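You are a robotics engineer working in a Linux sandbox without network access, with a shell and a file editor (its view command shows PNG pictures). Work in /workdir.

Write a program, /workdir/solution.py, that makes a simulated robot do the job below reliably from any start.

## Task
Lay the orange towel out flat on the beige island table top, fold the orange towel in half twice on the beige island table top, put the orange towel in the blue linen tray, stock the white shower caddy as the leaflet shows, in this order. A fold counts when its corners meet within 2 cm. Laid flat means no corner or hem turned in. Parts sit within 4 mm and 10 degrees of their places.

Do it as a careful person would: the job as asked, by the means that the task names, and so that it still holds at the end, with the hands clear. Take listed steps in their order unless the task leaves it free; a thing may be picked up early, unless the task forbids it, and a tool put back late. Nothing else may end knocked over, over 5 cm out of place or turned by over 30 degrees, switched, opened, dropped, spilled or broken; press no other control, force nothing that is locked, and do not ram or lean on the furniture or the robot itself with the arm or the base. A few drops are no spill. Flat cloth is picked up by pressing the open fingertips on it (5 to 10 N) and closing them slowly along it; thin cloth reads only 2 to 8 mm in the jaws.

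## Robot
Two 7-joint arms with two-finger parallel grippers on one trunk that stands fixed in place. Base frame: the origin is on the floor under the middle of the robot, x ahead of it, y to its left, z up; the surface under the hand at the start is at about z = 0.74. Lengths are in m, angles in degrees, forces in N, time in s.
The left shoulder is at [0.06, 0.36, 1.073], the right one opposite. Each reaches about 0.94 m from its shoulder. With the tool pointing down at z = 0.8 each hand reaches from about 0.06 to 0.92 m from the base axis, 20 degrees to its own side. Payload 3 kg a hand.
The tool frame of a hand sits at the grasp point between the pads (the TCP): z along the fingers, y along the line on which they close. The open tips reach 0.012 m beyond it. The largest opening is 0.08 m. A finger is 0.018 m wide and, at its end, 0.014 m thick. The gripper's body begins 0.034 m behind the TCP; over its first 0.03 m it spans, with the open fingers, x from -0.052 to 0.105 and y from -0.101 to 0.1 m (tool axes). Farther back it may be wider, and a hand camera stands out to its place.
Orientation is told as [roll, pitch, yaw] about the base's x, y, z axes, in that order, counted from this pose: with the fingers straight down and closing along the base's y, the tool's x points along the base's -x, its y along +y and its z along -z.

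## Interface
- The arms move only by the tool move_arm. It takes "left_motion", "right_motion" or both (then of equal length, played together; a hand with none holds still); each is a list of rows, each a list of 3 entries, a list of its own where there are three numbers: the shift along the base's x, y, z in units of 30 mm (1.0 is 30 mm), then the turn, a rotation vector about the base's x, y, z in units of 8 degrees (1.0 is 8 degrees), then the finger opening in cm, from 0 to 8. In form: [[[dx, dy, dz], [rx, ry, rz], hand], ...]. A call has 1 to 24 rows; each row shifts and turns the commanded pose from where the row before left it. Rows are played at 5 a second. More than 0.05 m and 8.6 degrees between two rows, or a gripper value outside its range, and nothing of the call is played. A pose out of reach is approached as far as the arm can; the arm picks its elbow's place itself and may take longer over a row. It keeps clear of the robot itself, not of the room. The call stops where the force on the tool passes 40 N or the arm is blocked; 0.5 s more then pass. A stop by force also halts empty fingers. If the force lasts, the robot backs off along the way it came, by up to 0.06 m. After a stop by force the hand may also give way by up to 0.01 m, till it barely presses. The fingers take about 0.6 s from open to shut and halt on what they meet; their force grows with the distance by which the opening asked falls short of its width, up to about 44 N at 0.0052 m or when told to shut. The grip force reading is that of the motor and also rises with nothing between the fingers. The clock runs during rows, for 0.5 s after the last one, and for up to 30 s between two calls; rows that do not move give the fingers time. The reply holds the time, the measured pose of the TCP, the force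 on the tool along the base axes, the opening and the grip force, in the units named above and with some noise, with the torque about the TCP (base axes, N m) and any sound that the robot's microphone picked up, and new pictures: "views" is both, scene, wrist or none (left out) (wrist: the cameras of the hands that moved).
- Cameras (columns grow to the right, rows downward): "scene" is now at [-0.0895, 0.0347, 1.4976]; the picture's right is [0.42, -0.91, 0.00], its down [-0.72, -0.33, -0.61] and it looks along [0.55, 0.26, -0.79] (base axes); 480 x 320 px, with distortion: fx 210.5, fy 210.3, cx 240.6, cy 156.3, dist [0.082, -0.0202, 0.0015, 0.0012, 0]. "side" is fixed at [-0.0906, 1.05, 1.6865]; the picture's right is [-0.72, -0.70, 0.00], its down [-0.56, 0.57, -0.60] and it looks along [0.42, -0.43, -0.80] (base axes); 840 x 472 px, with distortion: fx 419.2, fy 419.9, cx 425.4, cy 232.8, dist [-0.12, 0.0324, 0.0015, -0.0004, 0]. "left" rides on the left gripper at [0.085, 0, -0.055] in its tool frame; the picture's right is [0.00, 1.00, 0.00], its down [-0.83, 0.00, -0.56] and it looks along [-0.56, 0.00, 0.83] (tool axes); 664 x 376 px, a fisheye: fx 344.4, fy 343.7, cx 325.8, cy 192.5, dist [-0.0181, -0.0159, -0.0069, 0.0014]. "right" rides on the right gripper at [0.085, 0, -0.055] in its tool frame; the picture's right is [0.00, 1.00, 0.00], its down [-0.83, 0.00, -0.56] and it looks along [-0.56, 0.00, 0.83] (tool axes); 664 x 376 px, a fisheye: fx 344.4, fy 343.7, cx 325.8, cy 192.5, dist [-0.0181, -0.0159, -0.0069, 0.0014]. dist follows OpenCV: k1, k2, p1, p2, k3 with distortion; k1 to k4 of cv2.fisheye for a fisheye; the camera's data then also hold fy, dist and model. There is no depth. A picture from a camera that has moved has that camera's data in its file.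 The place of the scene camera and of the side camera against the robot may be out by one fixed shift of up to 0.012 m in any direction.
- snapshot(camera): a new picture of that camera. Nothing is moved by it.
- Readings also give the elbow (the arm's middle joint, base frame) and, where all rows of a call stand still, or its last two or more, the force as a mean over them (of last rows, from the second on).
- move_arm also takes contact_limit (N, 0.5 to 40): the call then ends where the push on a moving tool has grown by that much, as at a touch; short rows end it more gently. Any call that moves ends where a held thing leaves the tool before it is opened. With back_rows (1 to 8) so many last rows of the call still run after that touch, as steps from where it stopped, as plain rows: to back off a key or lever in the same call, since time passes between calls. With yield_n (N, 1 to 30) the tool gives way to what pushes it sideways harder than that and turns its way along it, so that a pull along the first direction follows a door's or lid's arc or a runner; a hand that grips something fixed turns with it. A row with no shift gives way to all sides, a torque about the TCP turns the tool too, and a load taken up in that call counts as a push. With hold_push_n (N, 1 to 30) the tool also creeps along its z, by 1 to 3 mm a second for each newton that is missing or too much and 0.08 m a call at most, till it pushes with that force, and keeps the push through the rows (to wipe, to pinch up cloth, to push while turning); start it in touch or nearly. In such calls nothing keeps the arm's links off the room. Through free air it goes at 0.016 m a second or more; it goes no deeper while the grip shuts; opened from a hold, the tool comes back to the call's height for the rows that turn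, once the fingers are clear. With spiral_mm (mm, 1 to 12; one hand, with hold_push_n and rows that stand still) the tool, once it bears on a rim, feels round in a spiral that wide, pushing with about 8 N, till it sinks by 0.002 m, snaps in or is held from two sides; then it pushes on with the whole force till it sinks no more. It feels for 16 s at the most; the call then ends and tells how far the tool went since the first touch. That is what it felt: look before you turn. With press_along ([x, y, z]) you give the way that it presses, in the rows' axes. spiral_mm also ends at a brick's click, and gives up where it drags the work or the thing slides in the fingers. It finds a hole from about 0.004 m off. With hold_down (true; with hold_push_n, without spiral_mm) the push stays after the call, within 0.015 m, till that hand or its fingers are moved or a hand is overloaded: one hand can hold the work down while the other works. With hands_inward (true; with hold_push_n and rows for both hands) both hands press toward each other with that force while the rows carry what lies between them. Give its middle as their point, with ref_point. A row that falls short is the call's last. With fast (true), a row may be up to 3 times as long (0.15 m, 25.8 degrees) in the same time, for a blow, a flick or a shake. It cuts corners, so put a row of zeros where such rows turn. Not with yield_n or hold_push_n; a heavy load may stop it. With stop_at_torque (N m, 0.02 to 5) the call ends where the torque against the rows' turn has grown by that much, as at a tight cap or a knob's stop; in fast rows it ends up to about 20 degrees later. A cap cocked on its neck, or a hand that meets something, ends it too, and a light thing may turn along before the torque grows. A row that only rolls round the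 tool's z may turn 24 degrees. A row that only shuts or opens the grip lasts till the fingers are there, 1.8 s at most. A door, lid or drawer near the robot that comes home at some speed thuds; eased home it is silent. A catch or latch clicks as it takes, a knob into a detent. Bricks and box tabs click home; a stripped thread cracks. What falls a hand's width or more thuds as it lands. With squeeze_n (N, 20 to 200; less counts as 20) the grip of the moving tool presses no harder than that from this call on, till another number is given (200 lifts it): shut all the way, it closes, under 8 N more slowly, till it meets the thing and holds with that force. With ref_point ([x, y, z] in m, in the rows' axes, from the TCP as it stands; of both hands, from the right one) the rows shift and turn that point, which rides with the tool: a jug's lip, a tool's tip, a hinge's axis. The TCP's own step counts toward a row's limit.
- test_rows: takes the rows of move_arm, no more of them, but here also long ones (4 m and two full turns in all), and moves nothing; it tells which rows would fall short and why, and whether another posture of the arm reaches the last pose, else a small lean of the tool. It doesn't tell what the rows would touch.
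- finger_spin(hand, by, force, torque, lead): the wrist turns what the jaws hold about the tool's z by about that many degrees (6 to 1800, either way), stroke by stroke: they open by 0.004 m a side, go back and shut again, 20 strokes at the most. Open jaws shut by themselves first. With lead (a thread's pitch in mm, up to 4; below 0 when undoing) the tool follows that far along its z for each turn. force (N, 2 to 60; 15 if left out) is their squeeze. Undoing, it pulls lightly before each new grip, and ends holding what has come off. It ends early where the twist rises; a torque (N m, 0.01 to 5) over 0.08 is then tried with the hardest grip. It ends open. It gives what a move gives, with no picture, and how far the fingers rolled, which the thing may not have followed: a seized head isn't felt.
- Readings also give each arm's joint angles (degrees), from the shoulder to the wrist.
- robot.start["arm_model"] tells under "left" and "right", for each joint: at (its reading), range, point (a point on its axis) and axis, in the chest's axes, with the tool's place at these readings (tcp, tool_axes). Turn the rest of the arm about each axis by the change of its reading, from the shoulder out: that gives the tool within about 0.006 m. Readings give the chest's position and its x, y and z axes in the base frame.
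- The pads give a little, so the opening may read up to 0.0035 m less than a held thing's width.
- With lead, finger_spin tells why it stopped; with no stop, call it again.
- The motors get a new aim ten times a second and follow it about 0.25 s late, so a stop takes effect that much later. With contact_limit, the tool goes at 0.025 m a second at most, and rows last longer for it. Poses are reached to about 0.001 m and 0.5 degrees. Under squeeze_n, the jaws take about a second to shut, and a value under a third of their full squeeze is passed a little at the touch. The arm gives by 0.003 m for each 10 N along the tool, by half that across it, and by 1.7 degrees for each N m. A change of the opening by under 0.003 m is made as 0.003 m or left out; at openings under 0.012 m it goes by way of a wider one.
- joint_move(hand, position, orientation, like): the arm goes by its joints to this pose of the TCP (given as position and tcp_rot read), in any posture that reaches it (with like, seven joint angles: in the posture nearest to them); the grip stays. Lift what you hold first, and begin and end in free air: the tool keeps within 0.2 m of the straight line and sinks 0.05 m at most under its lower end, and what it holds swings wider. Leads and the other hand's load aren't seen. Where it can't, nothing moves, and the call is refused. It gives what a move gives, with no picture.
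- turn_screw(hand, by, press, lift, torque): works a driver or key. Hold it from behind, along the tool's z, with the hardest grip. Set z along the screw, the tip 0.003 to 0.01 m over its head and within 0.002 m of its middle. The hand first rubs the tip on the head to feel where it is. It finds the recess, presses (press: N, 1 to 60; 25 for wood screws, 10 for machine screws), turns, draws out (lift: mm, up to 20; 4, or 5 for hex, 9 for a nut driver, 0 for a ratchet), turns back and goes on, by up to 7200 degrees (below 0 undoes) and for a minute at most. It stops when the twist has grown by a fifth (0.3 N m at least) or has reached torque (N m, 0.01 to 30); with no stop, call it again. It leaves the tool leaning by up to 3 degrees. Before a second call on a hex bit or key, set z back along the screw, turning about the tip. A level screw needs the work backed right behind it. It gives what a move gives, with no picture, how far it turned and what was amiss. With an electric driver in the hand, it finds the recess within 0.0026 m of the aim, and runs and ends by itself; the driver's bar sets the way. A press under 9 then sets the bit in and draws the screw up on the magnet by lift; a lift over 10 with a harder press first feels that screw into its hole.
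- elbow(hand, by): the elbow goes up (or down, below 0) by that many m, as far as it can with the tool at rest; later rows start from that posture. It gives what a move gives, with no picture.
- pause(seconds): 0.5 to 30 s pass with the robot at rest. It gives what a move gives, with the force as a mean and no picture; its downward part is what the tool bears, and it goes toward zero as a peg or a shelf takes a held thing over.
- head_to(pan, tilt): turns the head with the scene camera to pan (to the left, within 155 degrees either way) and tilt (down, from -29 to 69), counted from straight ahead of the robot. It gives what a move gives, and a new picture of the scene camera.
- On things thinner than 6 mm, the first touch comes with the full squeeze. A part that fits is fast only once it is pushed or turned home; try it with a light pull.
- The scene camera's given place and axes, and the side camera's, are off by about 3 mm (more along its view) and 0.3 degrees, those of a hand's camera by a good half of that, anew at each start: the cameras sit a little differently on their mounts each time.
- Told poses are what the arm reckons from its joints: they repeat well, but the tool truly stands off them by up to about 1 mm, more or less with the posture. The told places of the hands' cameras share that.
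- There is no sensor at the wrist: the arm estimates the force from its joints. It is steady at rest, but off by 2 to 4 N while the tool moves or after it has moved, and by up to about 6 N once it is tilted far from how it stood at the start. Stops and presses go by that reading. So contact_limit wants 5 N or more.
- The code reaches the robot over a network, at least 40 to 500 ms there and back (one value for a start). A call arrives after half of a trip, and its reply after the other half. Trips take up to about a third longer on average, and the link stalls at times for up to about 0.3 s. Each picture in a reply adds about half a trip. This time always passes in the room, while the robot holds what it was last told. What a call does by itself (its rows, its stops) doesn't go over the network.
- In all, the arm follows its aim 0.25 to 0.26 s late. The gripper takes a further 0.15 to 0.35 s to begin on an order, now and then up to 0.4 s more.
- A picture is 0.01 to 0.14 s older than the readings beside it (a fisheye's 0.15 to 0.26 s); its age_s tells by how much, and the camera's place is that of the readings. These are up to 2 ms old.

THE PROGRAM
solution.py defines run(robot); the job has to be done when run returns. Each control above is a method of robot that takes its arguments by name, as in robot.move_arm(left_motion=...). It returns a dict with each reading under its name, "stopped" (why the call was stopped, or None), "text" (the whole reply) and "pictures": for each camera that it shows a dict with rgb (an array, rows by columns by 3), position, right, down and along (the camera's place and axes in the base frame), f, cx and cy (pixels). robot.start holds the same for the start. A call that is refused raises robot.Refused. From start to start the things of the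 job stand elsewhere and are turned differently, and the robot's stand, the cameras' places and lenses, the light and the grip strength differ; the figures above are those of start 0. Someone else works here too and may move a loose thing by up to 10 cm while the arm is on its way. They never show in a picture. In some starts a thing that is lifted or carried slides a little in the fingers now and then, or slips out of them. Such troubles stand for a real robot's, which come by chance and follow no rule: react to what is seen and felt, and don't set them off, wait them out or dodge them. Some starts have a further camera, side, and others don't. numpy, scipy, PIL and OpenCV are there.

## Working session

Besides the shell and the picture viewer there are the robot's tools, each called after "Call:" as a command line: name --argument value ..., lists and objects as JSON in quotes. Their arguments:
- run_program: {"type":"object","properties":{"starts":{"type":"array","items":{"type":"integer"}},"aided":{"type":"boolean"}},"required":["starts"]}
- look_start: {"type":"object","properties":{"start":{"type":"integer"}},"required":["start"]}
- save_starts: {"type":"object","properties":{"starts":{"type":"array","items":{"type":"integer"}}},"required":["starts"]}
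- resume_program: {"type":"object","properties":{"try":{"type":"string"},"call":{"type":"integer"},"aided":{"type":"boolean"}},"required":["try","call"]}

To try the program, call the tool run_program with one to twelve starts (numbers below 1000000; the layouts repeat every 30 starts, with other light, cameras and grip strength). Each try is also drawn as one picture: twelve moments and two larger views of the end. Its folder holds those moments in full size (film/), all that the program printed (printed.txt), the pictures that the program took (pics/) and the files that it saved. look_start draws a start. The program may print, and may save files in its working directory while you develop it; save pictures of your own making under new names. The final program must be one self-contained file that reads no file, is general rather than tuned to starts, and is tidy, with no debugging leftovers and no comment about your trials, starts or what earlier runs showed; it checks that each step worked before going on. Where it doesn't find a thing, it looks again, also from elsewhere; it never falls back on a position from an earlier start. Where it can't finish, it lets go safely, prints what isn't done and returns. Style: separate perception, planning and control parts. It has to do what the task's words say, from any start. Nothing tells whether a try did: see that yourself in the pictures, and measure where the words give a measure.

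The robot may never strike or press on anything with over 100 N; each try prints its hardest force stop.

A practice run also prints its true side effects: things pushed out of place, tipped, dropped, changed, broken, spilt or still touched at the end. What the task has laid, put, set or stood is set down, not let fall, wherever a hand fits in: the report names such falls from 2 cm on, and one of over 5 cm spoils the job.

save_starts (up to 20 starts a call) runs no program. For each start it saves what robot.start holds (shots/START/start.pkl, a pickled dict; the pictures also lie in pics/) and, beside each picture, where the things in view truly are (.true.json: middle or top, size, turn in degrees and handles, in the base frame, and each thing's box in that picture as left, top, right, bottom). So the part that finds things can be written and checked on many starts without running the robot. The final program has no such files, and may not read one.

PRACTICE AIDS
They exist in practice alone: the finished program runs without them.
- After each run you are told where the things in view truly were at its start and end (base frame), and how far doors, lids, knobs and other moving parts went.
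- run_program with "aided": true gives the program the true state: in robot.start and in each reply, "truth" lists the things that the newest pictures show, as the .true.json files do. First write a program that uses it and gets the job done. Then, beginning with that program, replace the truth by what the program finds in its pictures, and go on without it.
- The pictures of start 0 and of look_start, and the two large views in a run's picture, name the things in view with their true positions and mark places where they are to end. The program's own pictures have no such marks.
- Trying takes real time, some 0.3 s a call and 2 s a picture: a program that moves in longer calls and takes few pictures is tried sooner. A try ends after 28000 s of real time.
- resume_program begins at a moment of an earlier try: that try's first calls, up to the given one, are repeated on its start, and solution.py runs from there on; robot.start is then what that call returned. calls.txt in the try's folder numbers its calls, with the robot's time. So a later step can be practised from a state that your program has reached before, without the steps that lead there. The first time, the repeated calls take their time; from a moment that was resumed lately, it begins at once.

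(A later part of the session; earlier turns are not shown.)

Call:
run_program --starts '[30,36,40,45,48,52,64,69,42,46,51,87]' --aided true

```text
start 30: the program ran to its end; ended at 125 s after 60 calls; force stops 0; side effects: sc towel is still touched; picture: runs/032_start30/film.png
truly, at the start (base frame, m): orange towel middle [0.525, 0.354, 0.763], its own corners [[0.516, 0.32, 0.742], [0.643, 0.255, 0.752], [0.636, 0.3, 0.773], [0.398, 0.368, 0.743]], 24% lying open; beige island table top top [0.674, 0.485, 0.74], turned -90.0 degrees; blue linen tray top [0.49, 0.015, 0.744], turned -90.0 degrees; green shampoo bottle middle [0.498, 0.566, 0.797], turned -45.0 degrees; blue shower gel bottle middle [0.416, 0.884, 0.757], turned -179.0 degrees; orange lotion bottle middle [0.384, 0.648, 0.797], turned -7.0 degrees; purple deodorant bottle middle [0.331, 0.735, 0.787], turned 111.0 degrees; pink soap bar middle [0.354, 0.837, 0.769], turned -70.0 degrees; yellow nail brush middle [0.326, 0.61, 0.773], turned -104.0 degrees; blue linen tray middle [0.49, 0.015, 0.757], turned -90.0 degrees; shower stock board middle [0.475, 0.685, 0.745], turned -90.0 degrees; white shower caddy middle [0.561, 0.7, 0.767], turned -90.0 degrees
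truly, at the end (base frame, m): orange towel middle [0.424, 0.292, 0.908], its own corners [[0.484, 0.159, 0.743], [0.543, 0.418, 0.751], [0.381, 0.447, 1.097], [0.37, 0.168, 1.063]], 33% lying open; beige island table top top [0.674, 0.485, 0.74], turned -90.0 degrees; blue linen tray top [0.49, 0.015, 0.744], turned -90.0 degrees; green shampoo bottle middle [0.498, 0.566, 0.797], turned -45.0 degrees; blue shower gel bottle middle [0.416, 0.884, 0.757], turned -179.0 degrees; orange lotion bottle middle [0.384, 0.648, 0.797], turned -7.0 degrees; purple deodorant bottle middle [0.331, 0.735, 0.787], turned 111.0 degrees; pink soap bar middle [0.354, 0.837, 0.769], turned -70.0 degrees; yellow nail brush middle [0.326, 0.61, 0.773], turned -104.0 degrees; blue linen tray middle [0.49, 0.015, 0.757], turned -90.0 degrees

start 36: the program ran to its end; ended at 145 s after 64 calls; force stops 0; side effects: sc towel is still touched; picture: runs/032_start36/film.png
truly, at the start (base frame, m): orange towel middle [0.525, 0.355, 0.763], its own corners [[0.516, 0.32, 0.742], [0.643, 0.256, 0.752], [0.635, 0.3, 0.773], [0.398, 0.368, 0.743]], 24% lying open; beige island table top top [0.674, 0.485, 0.74], turned -90.0 degrees; blue linen tray top [0.49, 0.015, 0.744], turned -90.0 degrees; green shampoo bottle middle [0.443, 0.562, 0.797], turned -111.0 degrees; blue shower gel bottle middle [0.462, 0.744, 0.797], turned 25.0 degrees; orange lotion bottle middle [0.477, 0.682, 0.797], turned -159.0 degrees; purple deodorant bottle middle [0.385, 0.606, 0.787], turned 9.0 degrees; pink soap bar middle [0.336, 0.734, 0.773], turned 150.0 degrees; yellow nail brush middle [0.449, 0.622, 0.773], turned 12.0 degrees; blue linen tray middle [0.49, 0.015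, 0.757], turned -90.0 degrees
truly, at the end (base frame, m): orange towel middle [0.382, 0.3, 0.902], its own corners [[0.436, 0.146, 0.744], [0.426, 0.442, 0.754], [0.376, 0.444, 1.099], [0.38, 0.171, 1.106]], 19% lying open; beige island table top top [0.674, 0.485, 0.74], turned -90.0 degrees; blue linen tray top [0.49, 0.015, 0.744], turned -90.0 degrees; green shampoo bottle middle [0.443, 0.562, 0.797], turned -111.0 degrees; blue shower gel bottle middle [0.462, 0.744, 0.797], turned 25.0 degrees; orange lotion bottle middle [0.477, 0.682, 0.797], turned -159.0 degrees; purple deodorant bottle middle [0.385, 0.606, 0.787], turned 9.0 degrees; pink soap bar middle [0.336, 0.734, 0.773], turned 150.0 degrees; yellow nail brush middle [0.449, 0.622, 0.773], turned 12.0 degrees; blue linen tray middle [0.49, 0.015, 0.757], turned -90.0 degrees

start 40: the program ran to its end; ended at 135 s after 64 calls; force stops 0; side effects: sc towel is still touched; picture: runs/032_start40/film.png
truly, at the start (base frame, m): orange towel middle [0.625, 0.304, 0.763], its own corners [[0.616, 0.27, 0.742], [0.743, 0.205, 0.752], [0.736, 0.25, 0.773], [0.498, 0.318, 0.743]], 24% lying open; beige island table top top [0.774, 0.435, 0.74], turned -90.0 degrees; blue linen tray top [0.59, -0.035, 0.744], turned -90.0 degrees; green shampoo bottle middle [0.628, 0.509, 0.797], turned 13.0 degrees; blue shower gel bottle middle [0.527, 0.764, 0.797], turned 76.0 degrees; orange lotion bottle middle [0.475, 0.615, 0.797], turned 151.0 degrees; purple deodorant bottle middle [0.535, 0.553, 0.787], turned 34.0 degrees; pink soap bar middle [0.451, 0.717, 0.773], turned -15.0 degrees; yellow nail brush middle [0.427, 0.548, 0.773], turned -139.0 degrees; blue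 linen tray middle [0.59, -0.035, 0.757], turned -90.0 degrees; shower stock board middle [0.575, 0.635, 0.745], turned -90.0 degrees; white shower caddy middle [0.661, 0.65, 0.767], turned -90.0 degrees
truly, at the end (base frame, m): orange towel middle [0.485, 0.251, 0.892], its own corners [[0.549, 0.101, 0.748], [0.57, 0.385, 0.763], [0.475, 0.379, 1.101], [0.49, 0.138, 1.102]], 25% lying open; beige island table top top [0.774, 0.435, 0.74], turned -90.0 degrees; blue linen tray top [0.59, -0.035, 0.744], turned -90.0 degrees; green shampoo bottle middle [0.628, 0.509, 0.797], turned 13.0 degrees; blue shower gel bottle middle [0.527, 0.764, 0.797], turned 76.0 degrees; orange lotion bottle middle [0.475, 0.615, 0.797], turned 151.0 degrees; purple deodorant bottle middle [0.535, 0.553, 0.787], turned 34.0 degrees; pink soap bar middle [0.451, 0.717, 0.773], turned -15.0 degrees; yellow nail brush middle [0.427, 0.548, 0.773], turned -139.0 degrees; blue linen tray middle [0.59, -0.035, 0.757], turned -90.0 degrees

start 45: the program ran to its end; ended at 37 s after 21 calls; force stops 0; side effects: sc towel is still touched; picture: runs/032_start45/film.png
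truly, at the start (base frame, m): orange towel middle [0.525, 0.354, 0.763], its own corners [[0.516, 0.32, 0.742], [0.643, 0.255, 0.752], [0.636, 0.3, 0.773], [0.398, 0.368, 0.743]], 24% lying open; beige island table top top [0.674, 0.485, 0.74], turned -90.0 degrees; blue linen tray top [0.49, 0.015, 0.744], turned -90.0 degrees; green shampoo bottle middle [0.431, 0.609, 0.797], turned -112.0 degrees; blue shower gel bottle middle [0.441, 0.811, 0.797], turned 52.0 degrees; orange lotion bottle middle [0.445, 0.72, 0.797], turned -118.0 degrees; purple deodorant bottle middle [0.537, 0.564, 0.787], turned 123.0 degrees; pink soap bar middle [0.334, 0.787, 0.773], turned 175.0 degrees; yellow nail brush middle [0.365, 0.673, 0.773], turned -90.0 degrees; blue linen tray middle [0.49, 0.015, 0.757], turned -90.0 degrees; shower stock board middle [0.475, 0.685, 0.745], turned -90.0 degrees; white shower caddy middle [0.561, 0.7, 0.767], turned -90.0 degrees
truly, at the end (base frame, m): orange towel middle [0.449, 0.362, 0.819], its own corners [[0.506, 0.258, 0.747], [0.457, 0.394, 0.778], [0.523, 0.406, 0.796], [0.365, 0.302, 0.757]], 15% lying open; beige island table top top [0.674, 0.485, 0.74], turned -90.0 degrees; blue linen tray top [0.49, 0.015, 0.744], turned -90.0 degrees; green shampoo bottle middle [0.431, 0.609, 0.797], turned -112.0 degrees; blue shower gel bottle middle [0.441, 0.811, 0.797], turned 52.0 degrees; orange lotion bottle middle [0.445, 0.72, 0.797], turned -118.0 degrees; purple deodorant bottle middle [0.537, 0.564, 0.787], turned 123.0 degrees; pink soap bar middle [0.334, 0.787, 0.773], turned 175.0 degrees; yellow nail brush middle [0.365, 0.673, 0.773], turned -90.0 degrees; blue linen tray middle [0.49, 0.015, 0.757], turned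 -90.0 degrees; shower stock board middle [0.475, 0.685, 0.745], turned -90.0 degrees; white shower caddy middle [0.561, 0.7, 0.767], turned -90.0 degrees

start 48: the program ran to its end; ended at 117 s after 60 calls; force stops 0; side effects: sc towel is still touched; picture: runs/032_start48/film.png
truly, at the start (base frame, m): orange towel middle [0.575, 0.305, 0.763], its own corners [[0.566, 0.27, 0.742], [0.693, 0.206, 0.752], [0.685, 0.25, 0.773], [0.448, 0.318, 0.743]], 24% lying open; beige island table top top [0.724, 0.435, 0.74], turned -90.0 degrees; blue linen tray top [0.54, -0.035, 0.744], turned -90.0 degrees; green shampoo bottle middle [0.493, 0.507, 0.797], turned -105.0 degrees; blue shower gel bottle middle [0.421, 0.631, 0.797], turned -79.0 degrees; orange lotion bottle middle [0.484, 0.601, 0.797], turned 26.0 degrees; purple deodorant bottle middle [0.38, 0.556, 0.787], turned 13.0 degrees; pink soap bar middle [0.377, 0.696, 0.773], turned -47.0 degrees; yellow nail brush middle [0.398, 0.805, 0.75], turned 46.0 degrees; blue linen tray middle [0.54, -0.035, 0.757], turned -90.0 degrees; shower stock board middle [0.525, 0.635, 0.745], turned -90.0 degrees; white shower caddy middle [0.611, 0.65, 0.767], turned -90.0 degrees
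truly, at the end (base frame, m): orange towel middle [0.436, 0.244, 0.908], its own corners [[0.486, 0.082, 0.743], [0.477, 0.378, 0.751], [0.432, 0.398, 1.099], [0.431, 0.114, 1.085]], 18% lying open; beige island table top top [0.724, 0.435, 0.74], turned -90.0 degrees; blue linen tray top [0.54, -0.035, 0.744], turned -90.0 degrees; green shampoo bottle middle [0.493, 0.507, 0.797], turned -105.0 degrees; blue shower gel bottle middle [0.421, 0.631, 0.797], turned -79.0 degrees; orange lotion bottle middle [0.484, 0.601, 0.797], turned 26.0 degrees; purple deodorant bottle middle [0.38, 0.556, 0.787], turned 13.0 degrees; pink soap bar middle [0.377, 0.696, 0.773], turned -47.0 degrees; yellow nail brush middle [0.398, 0.805, 0.75], turned 46.0 degrees; blue linen tray middle [0.54, -0.035, 0.757], turned -90.0 degrees

start 52: the program ran to its end; ended at 67 s after 37 calls; force stops 0; side effects: sc towel is still touched; picture: runs/032_start52/film.png
truly, at the start (base frame, m): orange towel middle [0.675, 0.005, 0.763], its own corners [[0.666, -0.03, 0.742], [0.793, -0.094, 0.752], [0.786, -0.05, 0.773], [0.548, 0.018, 0.743]], 24% lying open; beige island table top top [0.824, 0.135, 0.74], turned -90.0 degrees; blue linen tray top [0.64, -0.335, 0.744], turned -90.0 degrees; green shampoo bottle middle [0.639, 0.207, 0.797], turned -10.0 degrees; blue shower gel bottle middle [0.543, 0.457, 0.797], turned -114.0 degrees; orange lotion bottle middle [0.568, 0.338, 0.797], turned -61.0 degrees; purple deodorant bottle middle [0.621, 0.361, 0.787], turned 174.0 degrees; pink soap bar middle [0.462, 0.471, 0.77], turned 148.0 degrees; yellow nail brush middle [0.504, 0.281, 0.773], turned -173.0 degrees; shower stock board middle [0.625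, 0.335, 0.745], turned -90.0 degrees; white shower caddy middle [0.711, 0.35, 0.767], turned -90.0 degrees; blue linen tray middle [0.64, -0.335, 0.757], turned -90.0 degrees
truly, at the end (base frame, m): orange towel middle [0.785, -0.067, 0.755], its own corners [[0.61, -0.12, 0.748], [0.756, -0.347, 0.79], [0.707, 0.102, 0.743], [0.882, 0.182, 0.75]], 53% lying open; beige island table top top [0.824, 0.135, 0.74], turned -90.0 degrees; blue linen tray top [0.64, -0.335, 0.744], turned -90.0 degrees; green shampoo bottle middle [0.639, 0.207, 0.797], turned -10.0 degrees; blue shower gel bottle middle [0.543, 0.457, 0.797], turned -114.0 degrees; orange lotion bottle middle [0.568, 0.338, 0.797], turned -61.0 degrees; purple deodorant bottle middle [0.621, 0.361, 0.787], turned 174.0 degrees; pink soap bar middle [0.462, 0.471, 0.77], turned 148.0 degrees; yellow nail brush middle [0.504, 0.281, 0.773], turned -173.0 degrees; blue linen tray middle [0.64, -0.335, 0.757], turned -90.0 degrees; roller leaflet middle [0.876, -0.318, 0.563], turned 2.0 degrees

start 64: the program ran to its end; ended at 52 s after 24 calls; force stops 0; side effects: sc towel is still touched; picture: runs/032_start64/film.png
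truly, at the start (base frame, m): orange towel middle [0.525, 0.405, 0.763], its own corners [[0.516, 0.37, 0.742], [0.643, 0.306, 0.752], [0.635, 0.35, 0.773], [0.398, 0.418, 0.743]], 24% lying open; beige island table top top [0.674, 0.535, 0.74], turned -90.0 degrees; blue linen tray top [0.49, 0.065, 0.744], turned -90.0 degrees; green shampoo bottle middle [0.462, 0.766, 0.797], turned 119.0 degrees; blue shower gel bottle middle [0.435, 0.852, 0.797], turned -100.0 degrees; orange lotion bottle middle [0.336, 0.657, 0.797], turned -77.0 degrees; purple deodorant bottle middle [0.5, 0.616, 0.787], turned 29.0 degrees; pink soap bar middle [0.44, 0.675, 0.773], turned -173.0 degrees; yellow nail brush middle [0.35, 0.744, 0.773], turned -84.0 degrees; blue linen tray middle [0.49, 0.065, 0.757], turned -90.0 degrees; shower stock board middle [0.475, 0.735, 0.745], turned -90.0 degrees
truly, at the end (base frame, m): orange towel middle [0.437, 0.482, 0.872], its own corners [[0.467, 0.568, 0.869], [0.457, 0.569, 1.088], [0.477, 0.451, 0.743], [0.377, 0.312, 0.747]], 25% lying open; beige island table top top [0.674, 0.535, 0.74], turned -90.0 degrees; blue linen tray top [0.49, 0.065, 0.744], turned -90.0 degrees; green shampoo bottle middle [0.462, 0.766, 0.797], turned 119.0 degrees; blue shower gel bottle middle [0.435, 0.852, 0.797], turned -100.0 degrees; orange lotion bottle middle [0.336, 0.657, 0.797], turned -77.0 degrees; purple deodorant bottle middle [0.5, 0.616, 0.787], turned 29.0 degrees; pink soap bar middle [0.44, 0.675, 0.773], turned -173.0 degrees; yellow nail brush middle [0.35, 0.744, 0.773], turned -84.0 degrees; blue linen tray middle [0.49, 0.065, 0.757], turned -90.0 degrees; shower stock board middle [0.475, 0.735, 0.745], turned -90.0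 degrees; white shower caddy middle [0.561, 0.75, 0.767], turned -90.0 degrees

start 69: the program ran to its end; ended at 142 s after 75 calls; force stops 0; side effects: sc towel is still touched; picture: runs/032_start69/film.png
truly, at the start (base frame, m): orange towel middle [0.525, 0.354, 0.763], its own corners [[0.516, 0.32, 0.742], [0.643, 0.255, 0.752], [0.636, 0.3, 0.773], [0.398, 0.368, 0.743]], 24% lying open; beige island table top top [0.674, 0.485, 0.74], turned -90.0 degrees; blue linen tray top [0.49, 0.015, 0.744], turned -90.0 degrees; green shampoo bottle middle [0.402, 0.56, 0.797], turned -127.0 degrees; blue shower gel bottle middle [0.458, 0.748, 0.797], turned -146.0 degrees; orange lotion bottle middle [0.524, 0.557, 0.797], turned 98.0 degrees; purple deodorant bottle middle [0.43, 0.685, 0.787], turned 18.0 degrees; pink soap bar middle [0.367, 0.8, 0.773], turned -93.0 degrees; yellow nail brush middle [0.379, 0.633, 0.773], turned -162.0 degrees; blue linen tray middle [0.49, 0.015, 0.757], turned -90.0 degrees; shower stock board middle [0.475, 0.685, 0.745], turned -90.0 degrees; white shower caddy middle [0.561, 0.7, 0.767], turned -90.0 degrees
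truly, at the end (base frame, m): orange towel middle [0.434, 0.311, 0.899], its own corners [[0.388, 0.166, 1.102], [0.387, 0.444, 1.1], [0.57, 0.44, 0.743], [0.472, 0.223, 0.743]], 33% lying open; beige island table top top [0.674, 0.485, 0.74], turned -90.0 degrees; blue linen tray top [0.49, 0.015, 0.744], turned -90.0 degrees; green shampoo bottle middle [0.402, 0.56, 0.797], turned -127.0 degrees; blue shower gel bottle middle [0.458, 0.748, 0.797], turned -146.0 degrees; orange lotion bottle middle [0.524, 0.557, 0.797], turned 98.0 degrees; purple deodorant bottle middle [0.43, 0.685, 0.787], turned 18.0 degrees; pink soap bar middle [0.367, 0.8, 0.773], turned -93.0 degrees; yellow nail brush middle [0.379, 0.633, 0.773], turned -162.0 degrees; blue linen tray middle [0.49, 0.015, 0.757], turned -90.0 degrees

start 42: the program ran to its end; ended at 130 s after 60 calls; force stops 0; side effects: sc towel is still touched; picture: runs/032_start42/film.png
truly, at the start (base frame, m): orange towel middle [0.525, 0.354, 0.763], its own corners [[0.516, 0.32, 0.742], [0.643, 0.255, 0.752], [0.636, 0.3, 0.773], [0.398, 0.368, 0.743]], 24% lying open; beige island table top top [0.674, 0.485, 0.74], turned -90.0 degrees; blue linen tray top [0.49, 0.015, 0.744], turned -90.0 degrees; green shampoo bottle middle [0.463, 0.575, 0.797], turned 26.0 degrees; blue shower gel bottle middle [0.407, 0.805, 0.797], turned 135.0 degrees; orange lotion bottle middle [0.409, 0.719, 0.797], turned 89.0 degrees; purple deodorant bottle middle [0.47, 0.665, 0.787], turned -30.0 degrees; pink soap bar middle [0.288, 0.803, 0.751], turned 86.0 degrees; yellow nail brush middle [0.352, 0.594, 0.773], turned -143.0 degrees; blue linen tray middle [0.49, 0.015, 0.757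], turned -90.0 degrees; shower stock board middle [0.475, 0.685, 0.745], turned -90.0 degrees; white shower caddy middle [0.561, 0.7, 0.767], turned -90.0 degrees
truly, at the end (base frame, m): orange towel middle [0.419, 0.295, 0.904], its own corners [[0.494, 0.178, 0.743], [0.542, 0.429, 0.752], [0.381, 0.449, 1.099], [0.388, 0.161, 1.082]], 34% lying open; beige island table top top [0.674, 0.485, 0.74], turned -90.0 degrees; blue linen tray top [0.49, 0.015, 0.744], turned -90.0 degrees; green shampoo bottle middle [0.463, 0.575, 0.797], turned 26.0 degrees; blue shower gel bottle middle [0.407, 0.805, 0.797], turned 135.0 degrees; orange lotion bottle middle [0.409, 0.719, 0.797], turned 89.0 degrees; purple deodorant bottle middle [0.47, 0.665, 0.787], turned -30.0 degrees; pink soap bar middle [0.288, 0.803, 0.751], turned 86.0 degrees; yellow nail brush middle [0.352, 0.594, 0.773], turned -143.0 degrees; blue linen tray middle [0.49, 0.015, 0.757], turned -90.0 degrees

start 46: the program ran to its end; ended at 43 s after 25 calls; force stops 0; side effects: sc towel is still touched; picture: runs/032_start46/film.png
truly, at the start (base frame, m): orange towel middle [0.525, 0.354, 0.763], its own corners [[0.516, 0.32, 0.742], [0.643, 0.255, 0.752], [0.636, 0.3, 0.773], [0.398, 0.368, 0.743]], 24% lying open; beige island table top top [0.674, 0.485, 0.74], turned -90.0 degrees; blue linen tray top [0.49, 0.015, 0.744], turned -90.0 degrees; green shampoo bottle middle [0.432, 0.558, 0.797], turned 152.0 degrees; blue shower gel bottle middle [0.465, 0.805, 0.797], turned -69.0 degrees; orange lotion bottle middle [0.46, 0.71, 0.797], turned -121.0 degrees; purple deodorant bottle middle [0.507, 0.565, 0.787], turned -83.0 degrees; pink soap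 bar middle [0.346, 0.766, 0.773], turned 95.0 degrees; yellow nail brush middle [0.381, 0.655, 0.773], turned 15.0 degrees; shower stock board middle [0.475, 0.685, 0.745], turned -90.0 degrees; blue linen tray middle [0.49, 0.015, 0.757], turned -90.0 degrees; white shower caddy middle [0.561, 0.7, 0.767], turned -90.0 degrees
truly, at the end (base frame, m): orange towel middle [0.416, 0.485, 0.912], its own corners [[0.406, 0.553, 0.932], [0.429, 0.508, 1.142], [0.353, 0.562, 0.755], [0.401, 0.366, 0.747]], 13% lying open; beige island table top top [0.674, 0.485, 0.74], turned -90.0 degrees; blue linen tray top [0.49, 0.015, 0.744], turned -90.0 degrees; green shampoo bottle middle [0.432, 0.558, 0.797], turned 152.0 degrees; blue shower gel bottle middle [0.465, 0.805, 0.797], turned -69.0 degrees; orange lotion bottle middle [0.46, 0.71, 0.797], turned -121.0 degrees; purple deodorant bottle middle [0.507, 0.565, 0.787], turned -84.0 degrees; pink soap bar middle [0.346, 0.766, 0.773], turned 95.0 degrees; yellow nail brush middle [0.381, 0.655, 0.773], turned 15.0 degrees; blue linen tray middle [0.49, 0.015, 0.757], turned -90.0 degrees

start 51: the program ran to its end; ended at 96 s after 53 calls; force stops 0; side effects: sc towel is still touched; picture: runs/032_start51/film.png
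truly, at the start (base frame, m): orange towel middle [0.575, 0.254, 0.763], its own corners [[0.566, 0.22, 0.742], [0.693, 0.155, 0.752], [0.686, 0.2, 0.773], [0.448, 0.268, 0.743]], 24% lying open; beige island table top top [0.724, 0.385, 0.74], turned -90.0 degrees; blue linen tray top [0.54, -0.085, 0.744], turned -90.0 degrees; green shampoo bottle middle [0.503, 0.531, 0.797], turned -172.0 degrees; blue shower gel bottle middle [0.477, 0.648, 0.797], turned 158.0 degrees; orange lotion bottle middle [0.495, 0.588, 0.797], turned -90.0 degrees; purple deodorant bottle middle [0.431, 0.592, 0.787], turned -25.0 degrees; pink soap bar middle [0.425, 0.511, 0.773], turned 10.0 degrees; yellow nail brush middle [0.485, 0.734, 0.769], turned 55.0 degrees; blue linen tray middle [0.54, -0.085, 0.757], turned -90.0 degrees; shower stock board middle [0.525, 0.585, 0.745], turned -90.0 degrees; white shower caddy middle [0.611, 0.6, 0.767], turned -90.0 degrees
truly, at the end (base frame, m): orange towel middle [0.45, 0.158, 1.038], its own corners [[0.451, 0.399, 1.172], [0.414, 0.368, 0.973], [0.449, -0.056, 0.905], [0.459, 0.005, 0.918]], 15% lying open; beige island table top top [0.724, 0.385, 0.74], turned -90.0 degrees; blue linen tray top [0.54, -0.085, 0.744], turned -90.0 degrees; green shampoo bottle middle [0.503, 0.531, 0.797], turned -172.0 degrees; blue shower gel bottle middle [0.477, 0.648, 0.797], turned 158.0 degrees; orange lotion bottle middle [0.495, 0.588, 0.797], turned -90.0 degrees; purple deodorant bottle middle [0.431, 0.592, 0.787], turned -25.0 degrees; pink soap bar middle [0.425, 0.511, 0.773], turned 10.0 degrees; yellow nail brush middle [0.485, 0.734, 0.769], turned 55.0 degrees; blue linen tray middle [0.54, -0.085, 0.757], turned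 -90.0 degrees

start 87: the program ran to its end; ended at 121 s after 67 calls; force stops 0; side effects: sc towel is still touched; picture: runs/032_start87/film.png
truly, at the start (base frame, m): orange towel middle [0.675, 0.005, 0.763], its own corners [[0.666, -0.03, 0.742], [0.793, -0.094, 0.752], [0.786, -0.05, 0.773], [0.548, 0.018, 0.743]], 24% lying open; beige island table top top [0.824, 0.135, 0.74], turned -90.0 degrees; blue linen tray top [0.64, -0.335, 0.744], turned -90.0 degrees; green shampoo bottle middle [0.62, 0.229, 0.797], turned -59.0 degrees; blue shower gel bottle middle [0.565, 0.411, 0.797], turned -61.0 degrees; orange lotion bottle middle [0.596, 0.311, 0.797], turned 179.0 degrees; purple deodorant bottle middle [0.504, 0.21, 0.787], turned 96.0 degrees; pink soap bar middle [0.622, 0.488, 0.769], turned 65.0 degrees; yellow nail brush middle [0.437, 0.312, 0.75], turned 53.0 degrees; shower stock board middle [0.625, 0.335, 0.745], turned -90.0 degrees; white shower caddy middle [0.711, 0.35, 0.767], turned -90.0 degrees
truly, at the end (base frame, m): orange towel middle [0.772, -0.07, 0.758], its own corners [[0.915, 0.099, 0.757], [0.753, 0.084, 0.752], [0.767, -0.349, 0.796], [0.643, -0.114, 0.746]], 37% lying open; beige island table top top [0.824, 0.135, 0.74], turned -90.0 degrees; blue linen tray top [0.64, -0.335, 0.744], turned -90.0 degrees; green shampoo bottle middle [0.62, 0.229, 0.797], turned -59.0 degrees; blue shower gel bottle middle [0.565, 0.411, 0.797], turned -61.0 degrees; orange lotion bottle middle [0.596, 0.311, 0.797], turned 179.0 degrees; purple deodorant bottle middle [0.504, 0.21, 0.787], turned 96.0 degrees; pink soap bar middle [0.622, 0.488, 0.769], turned 65.0 degrees; yellow nail brush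 middle [0.437, 0.312, 0.75], turned 53.0 degrees; blue linen tray middle [0.64, -0.335, 0.757], turned -90.0 degrees
```

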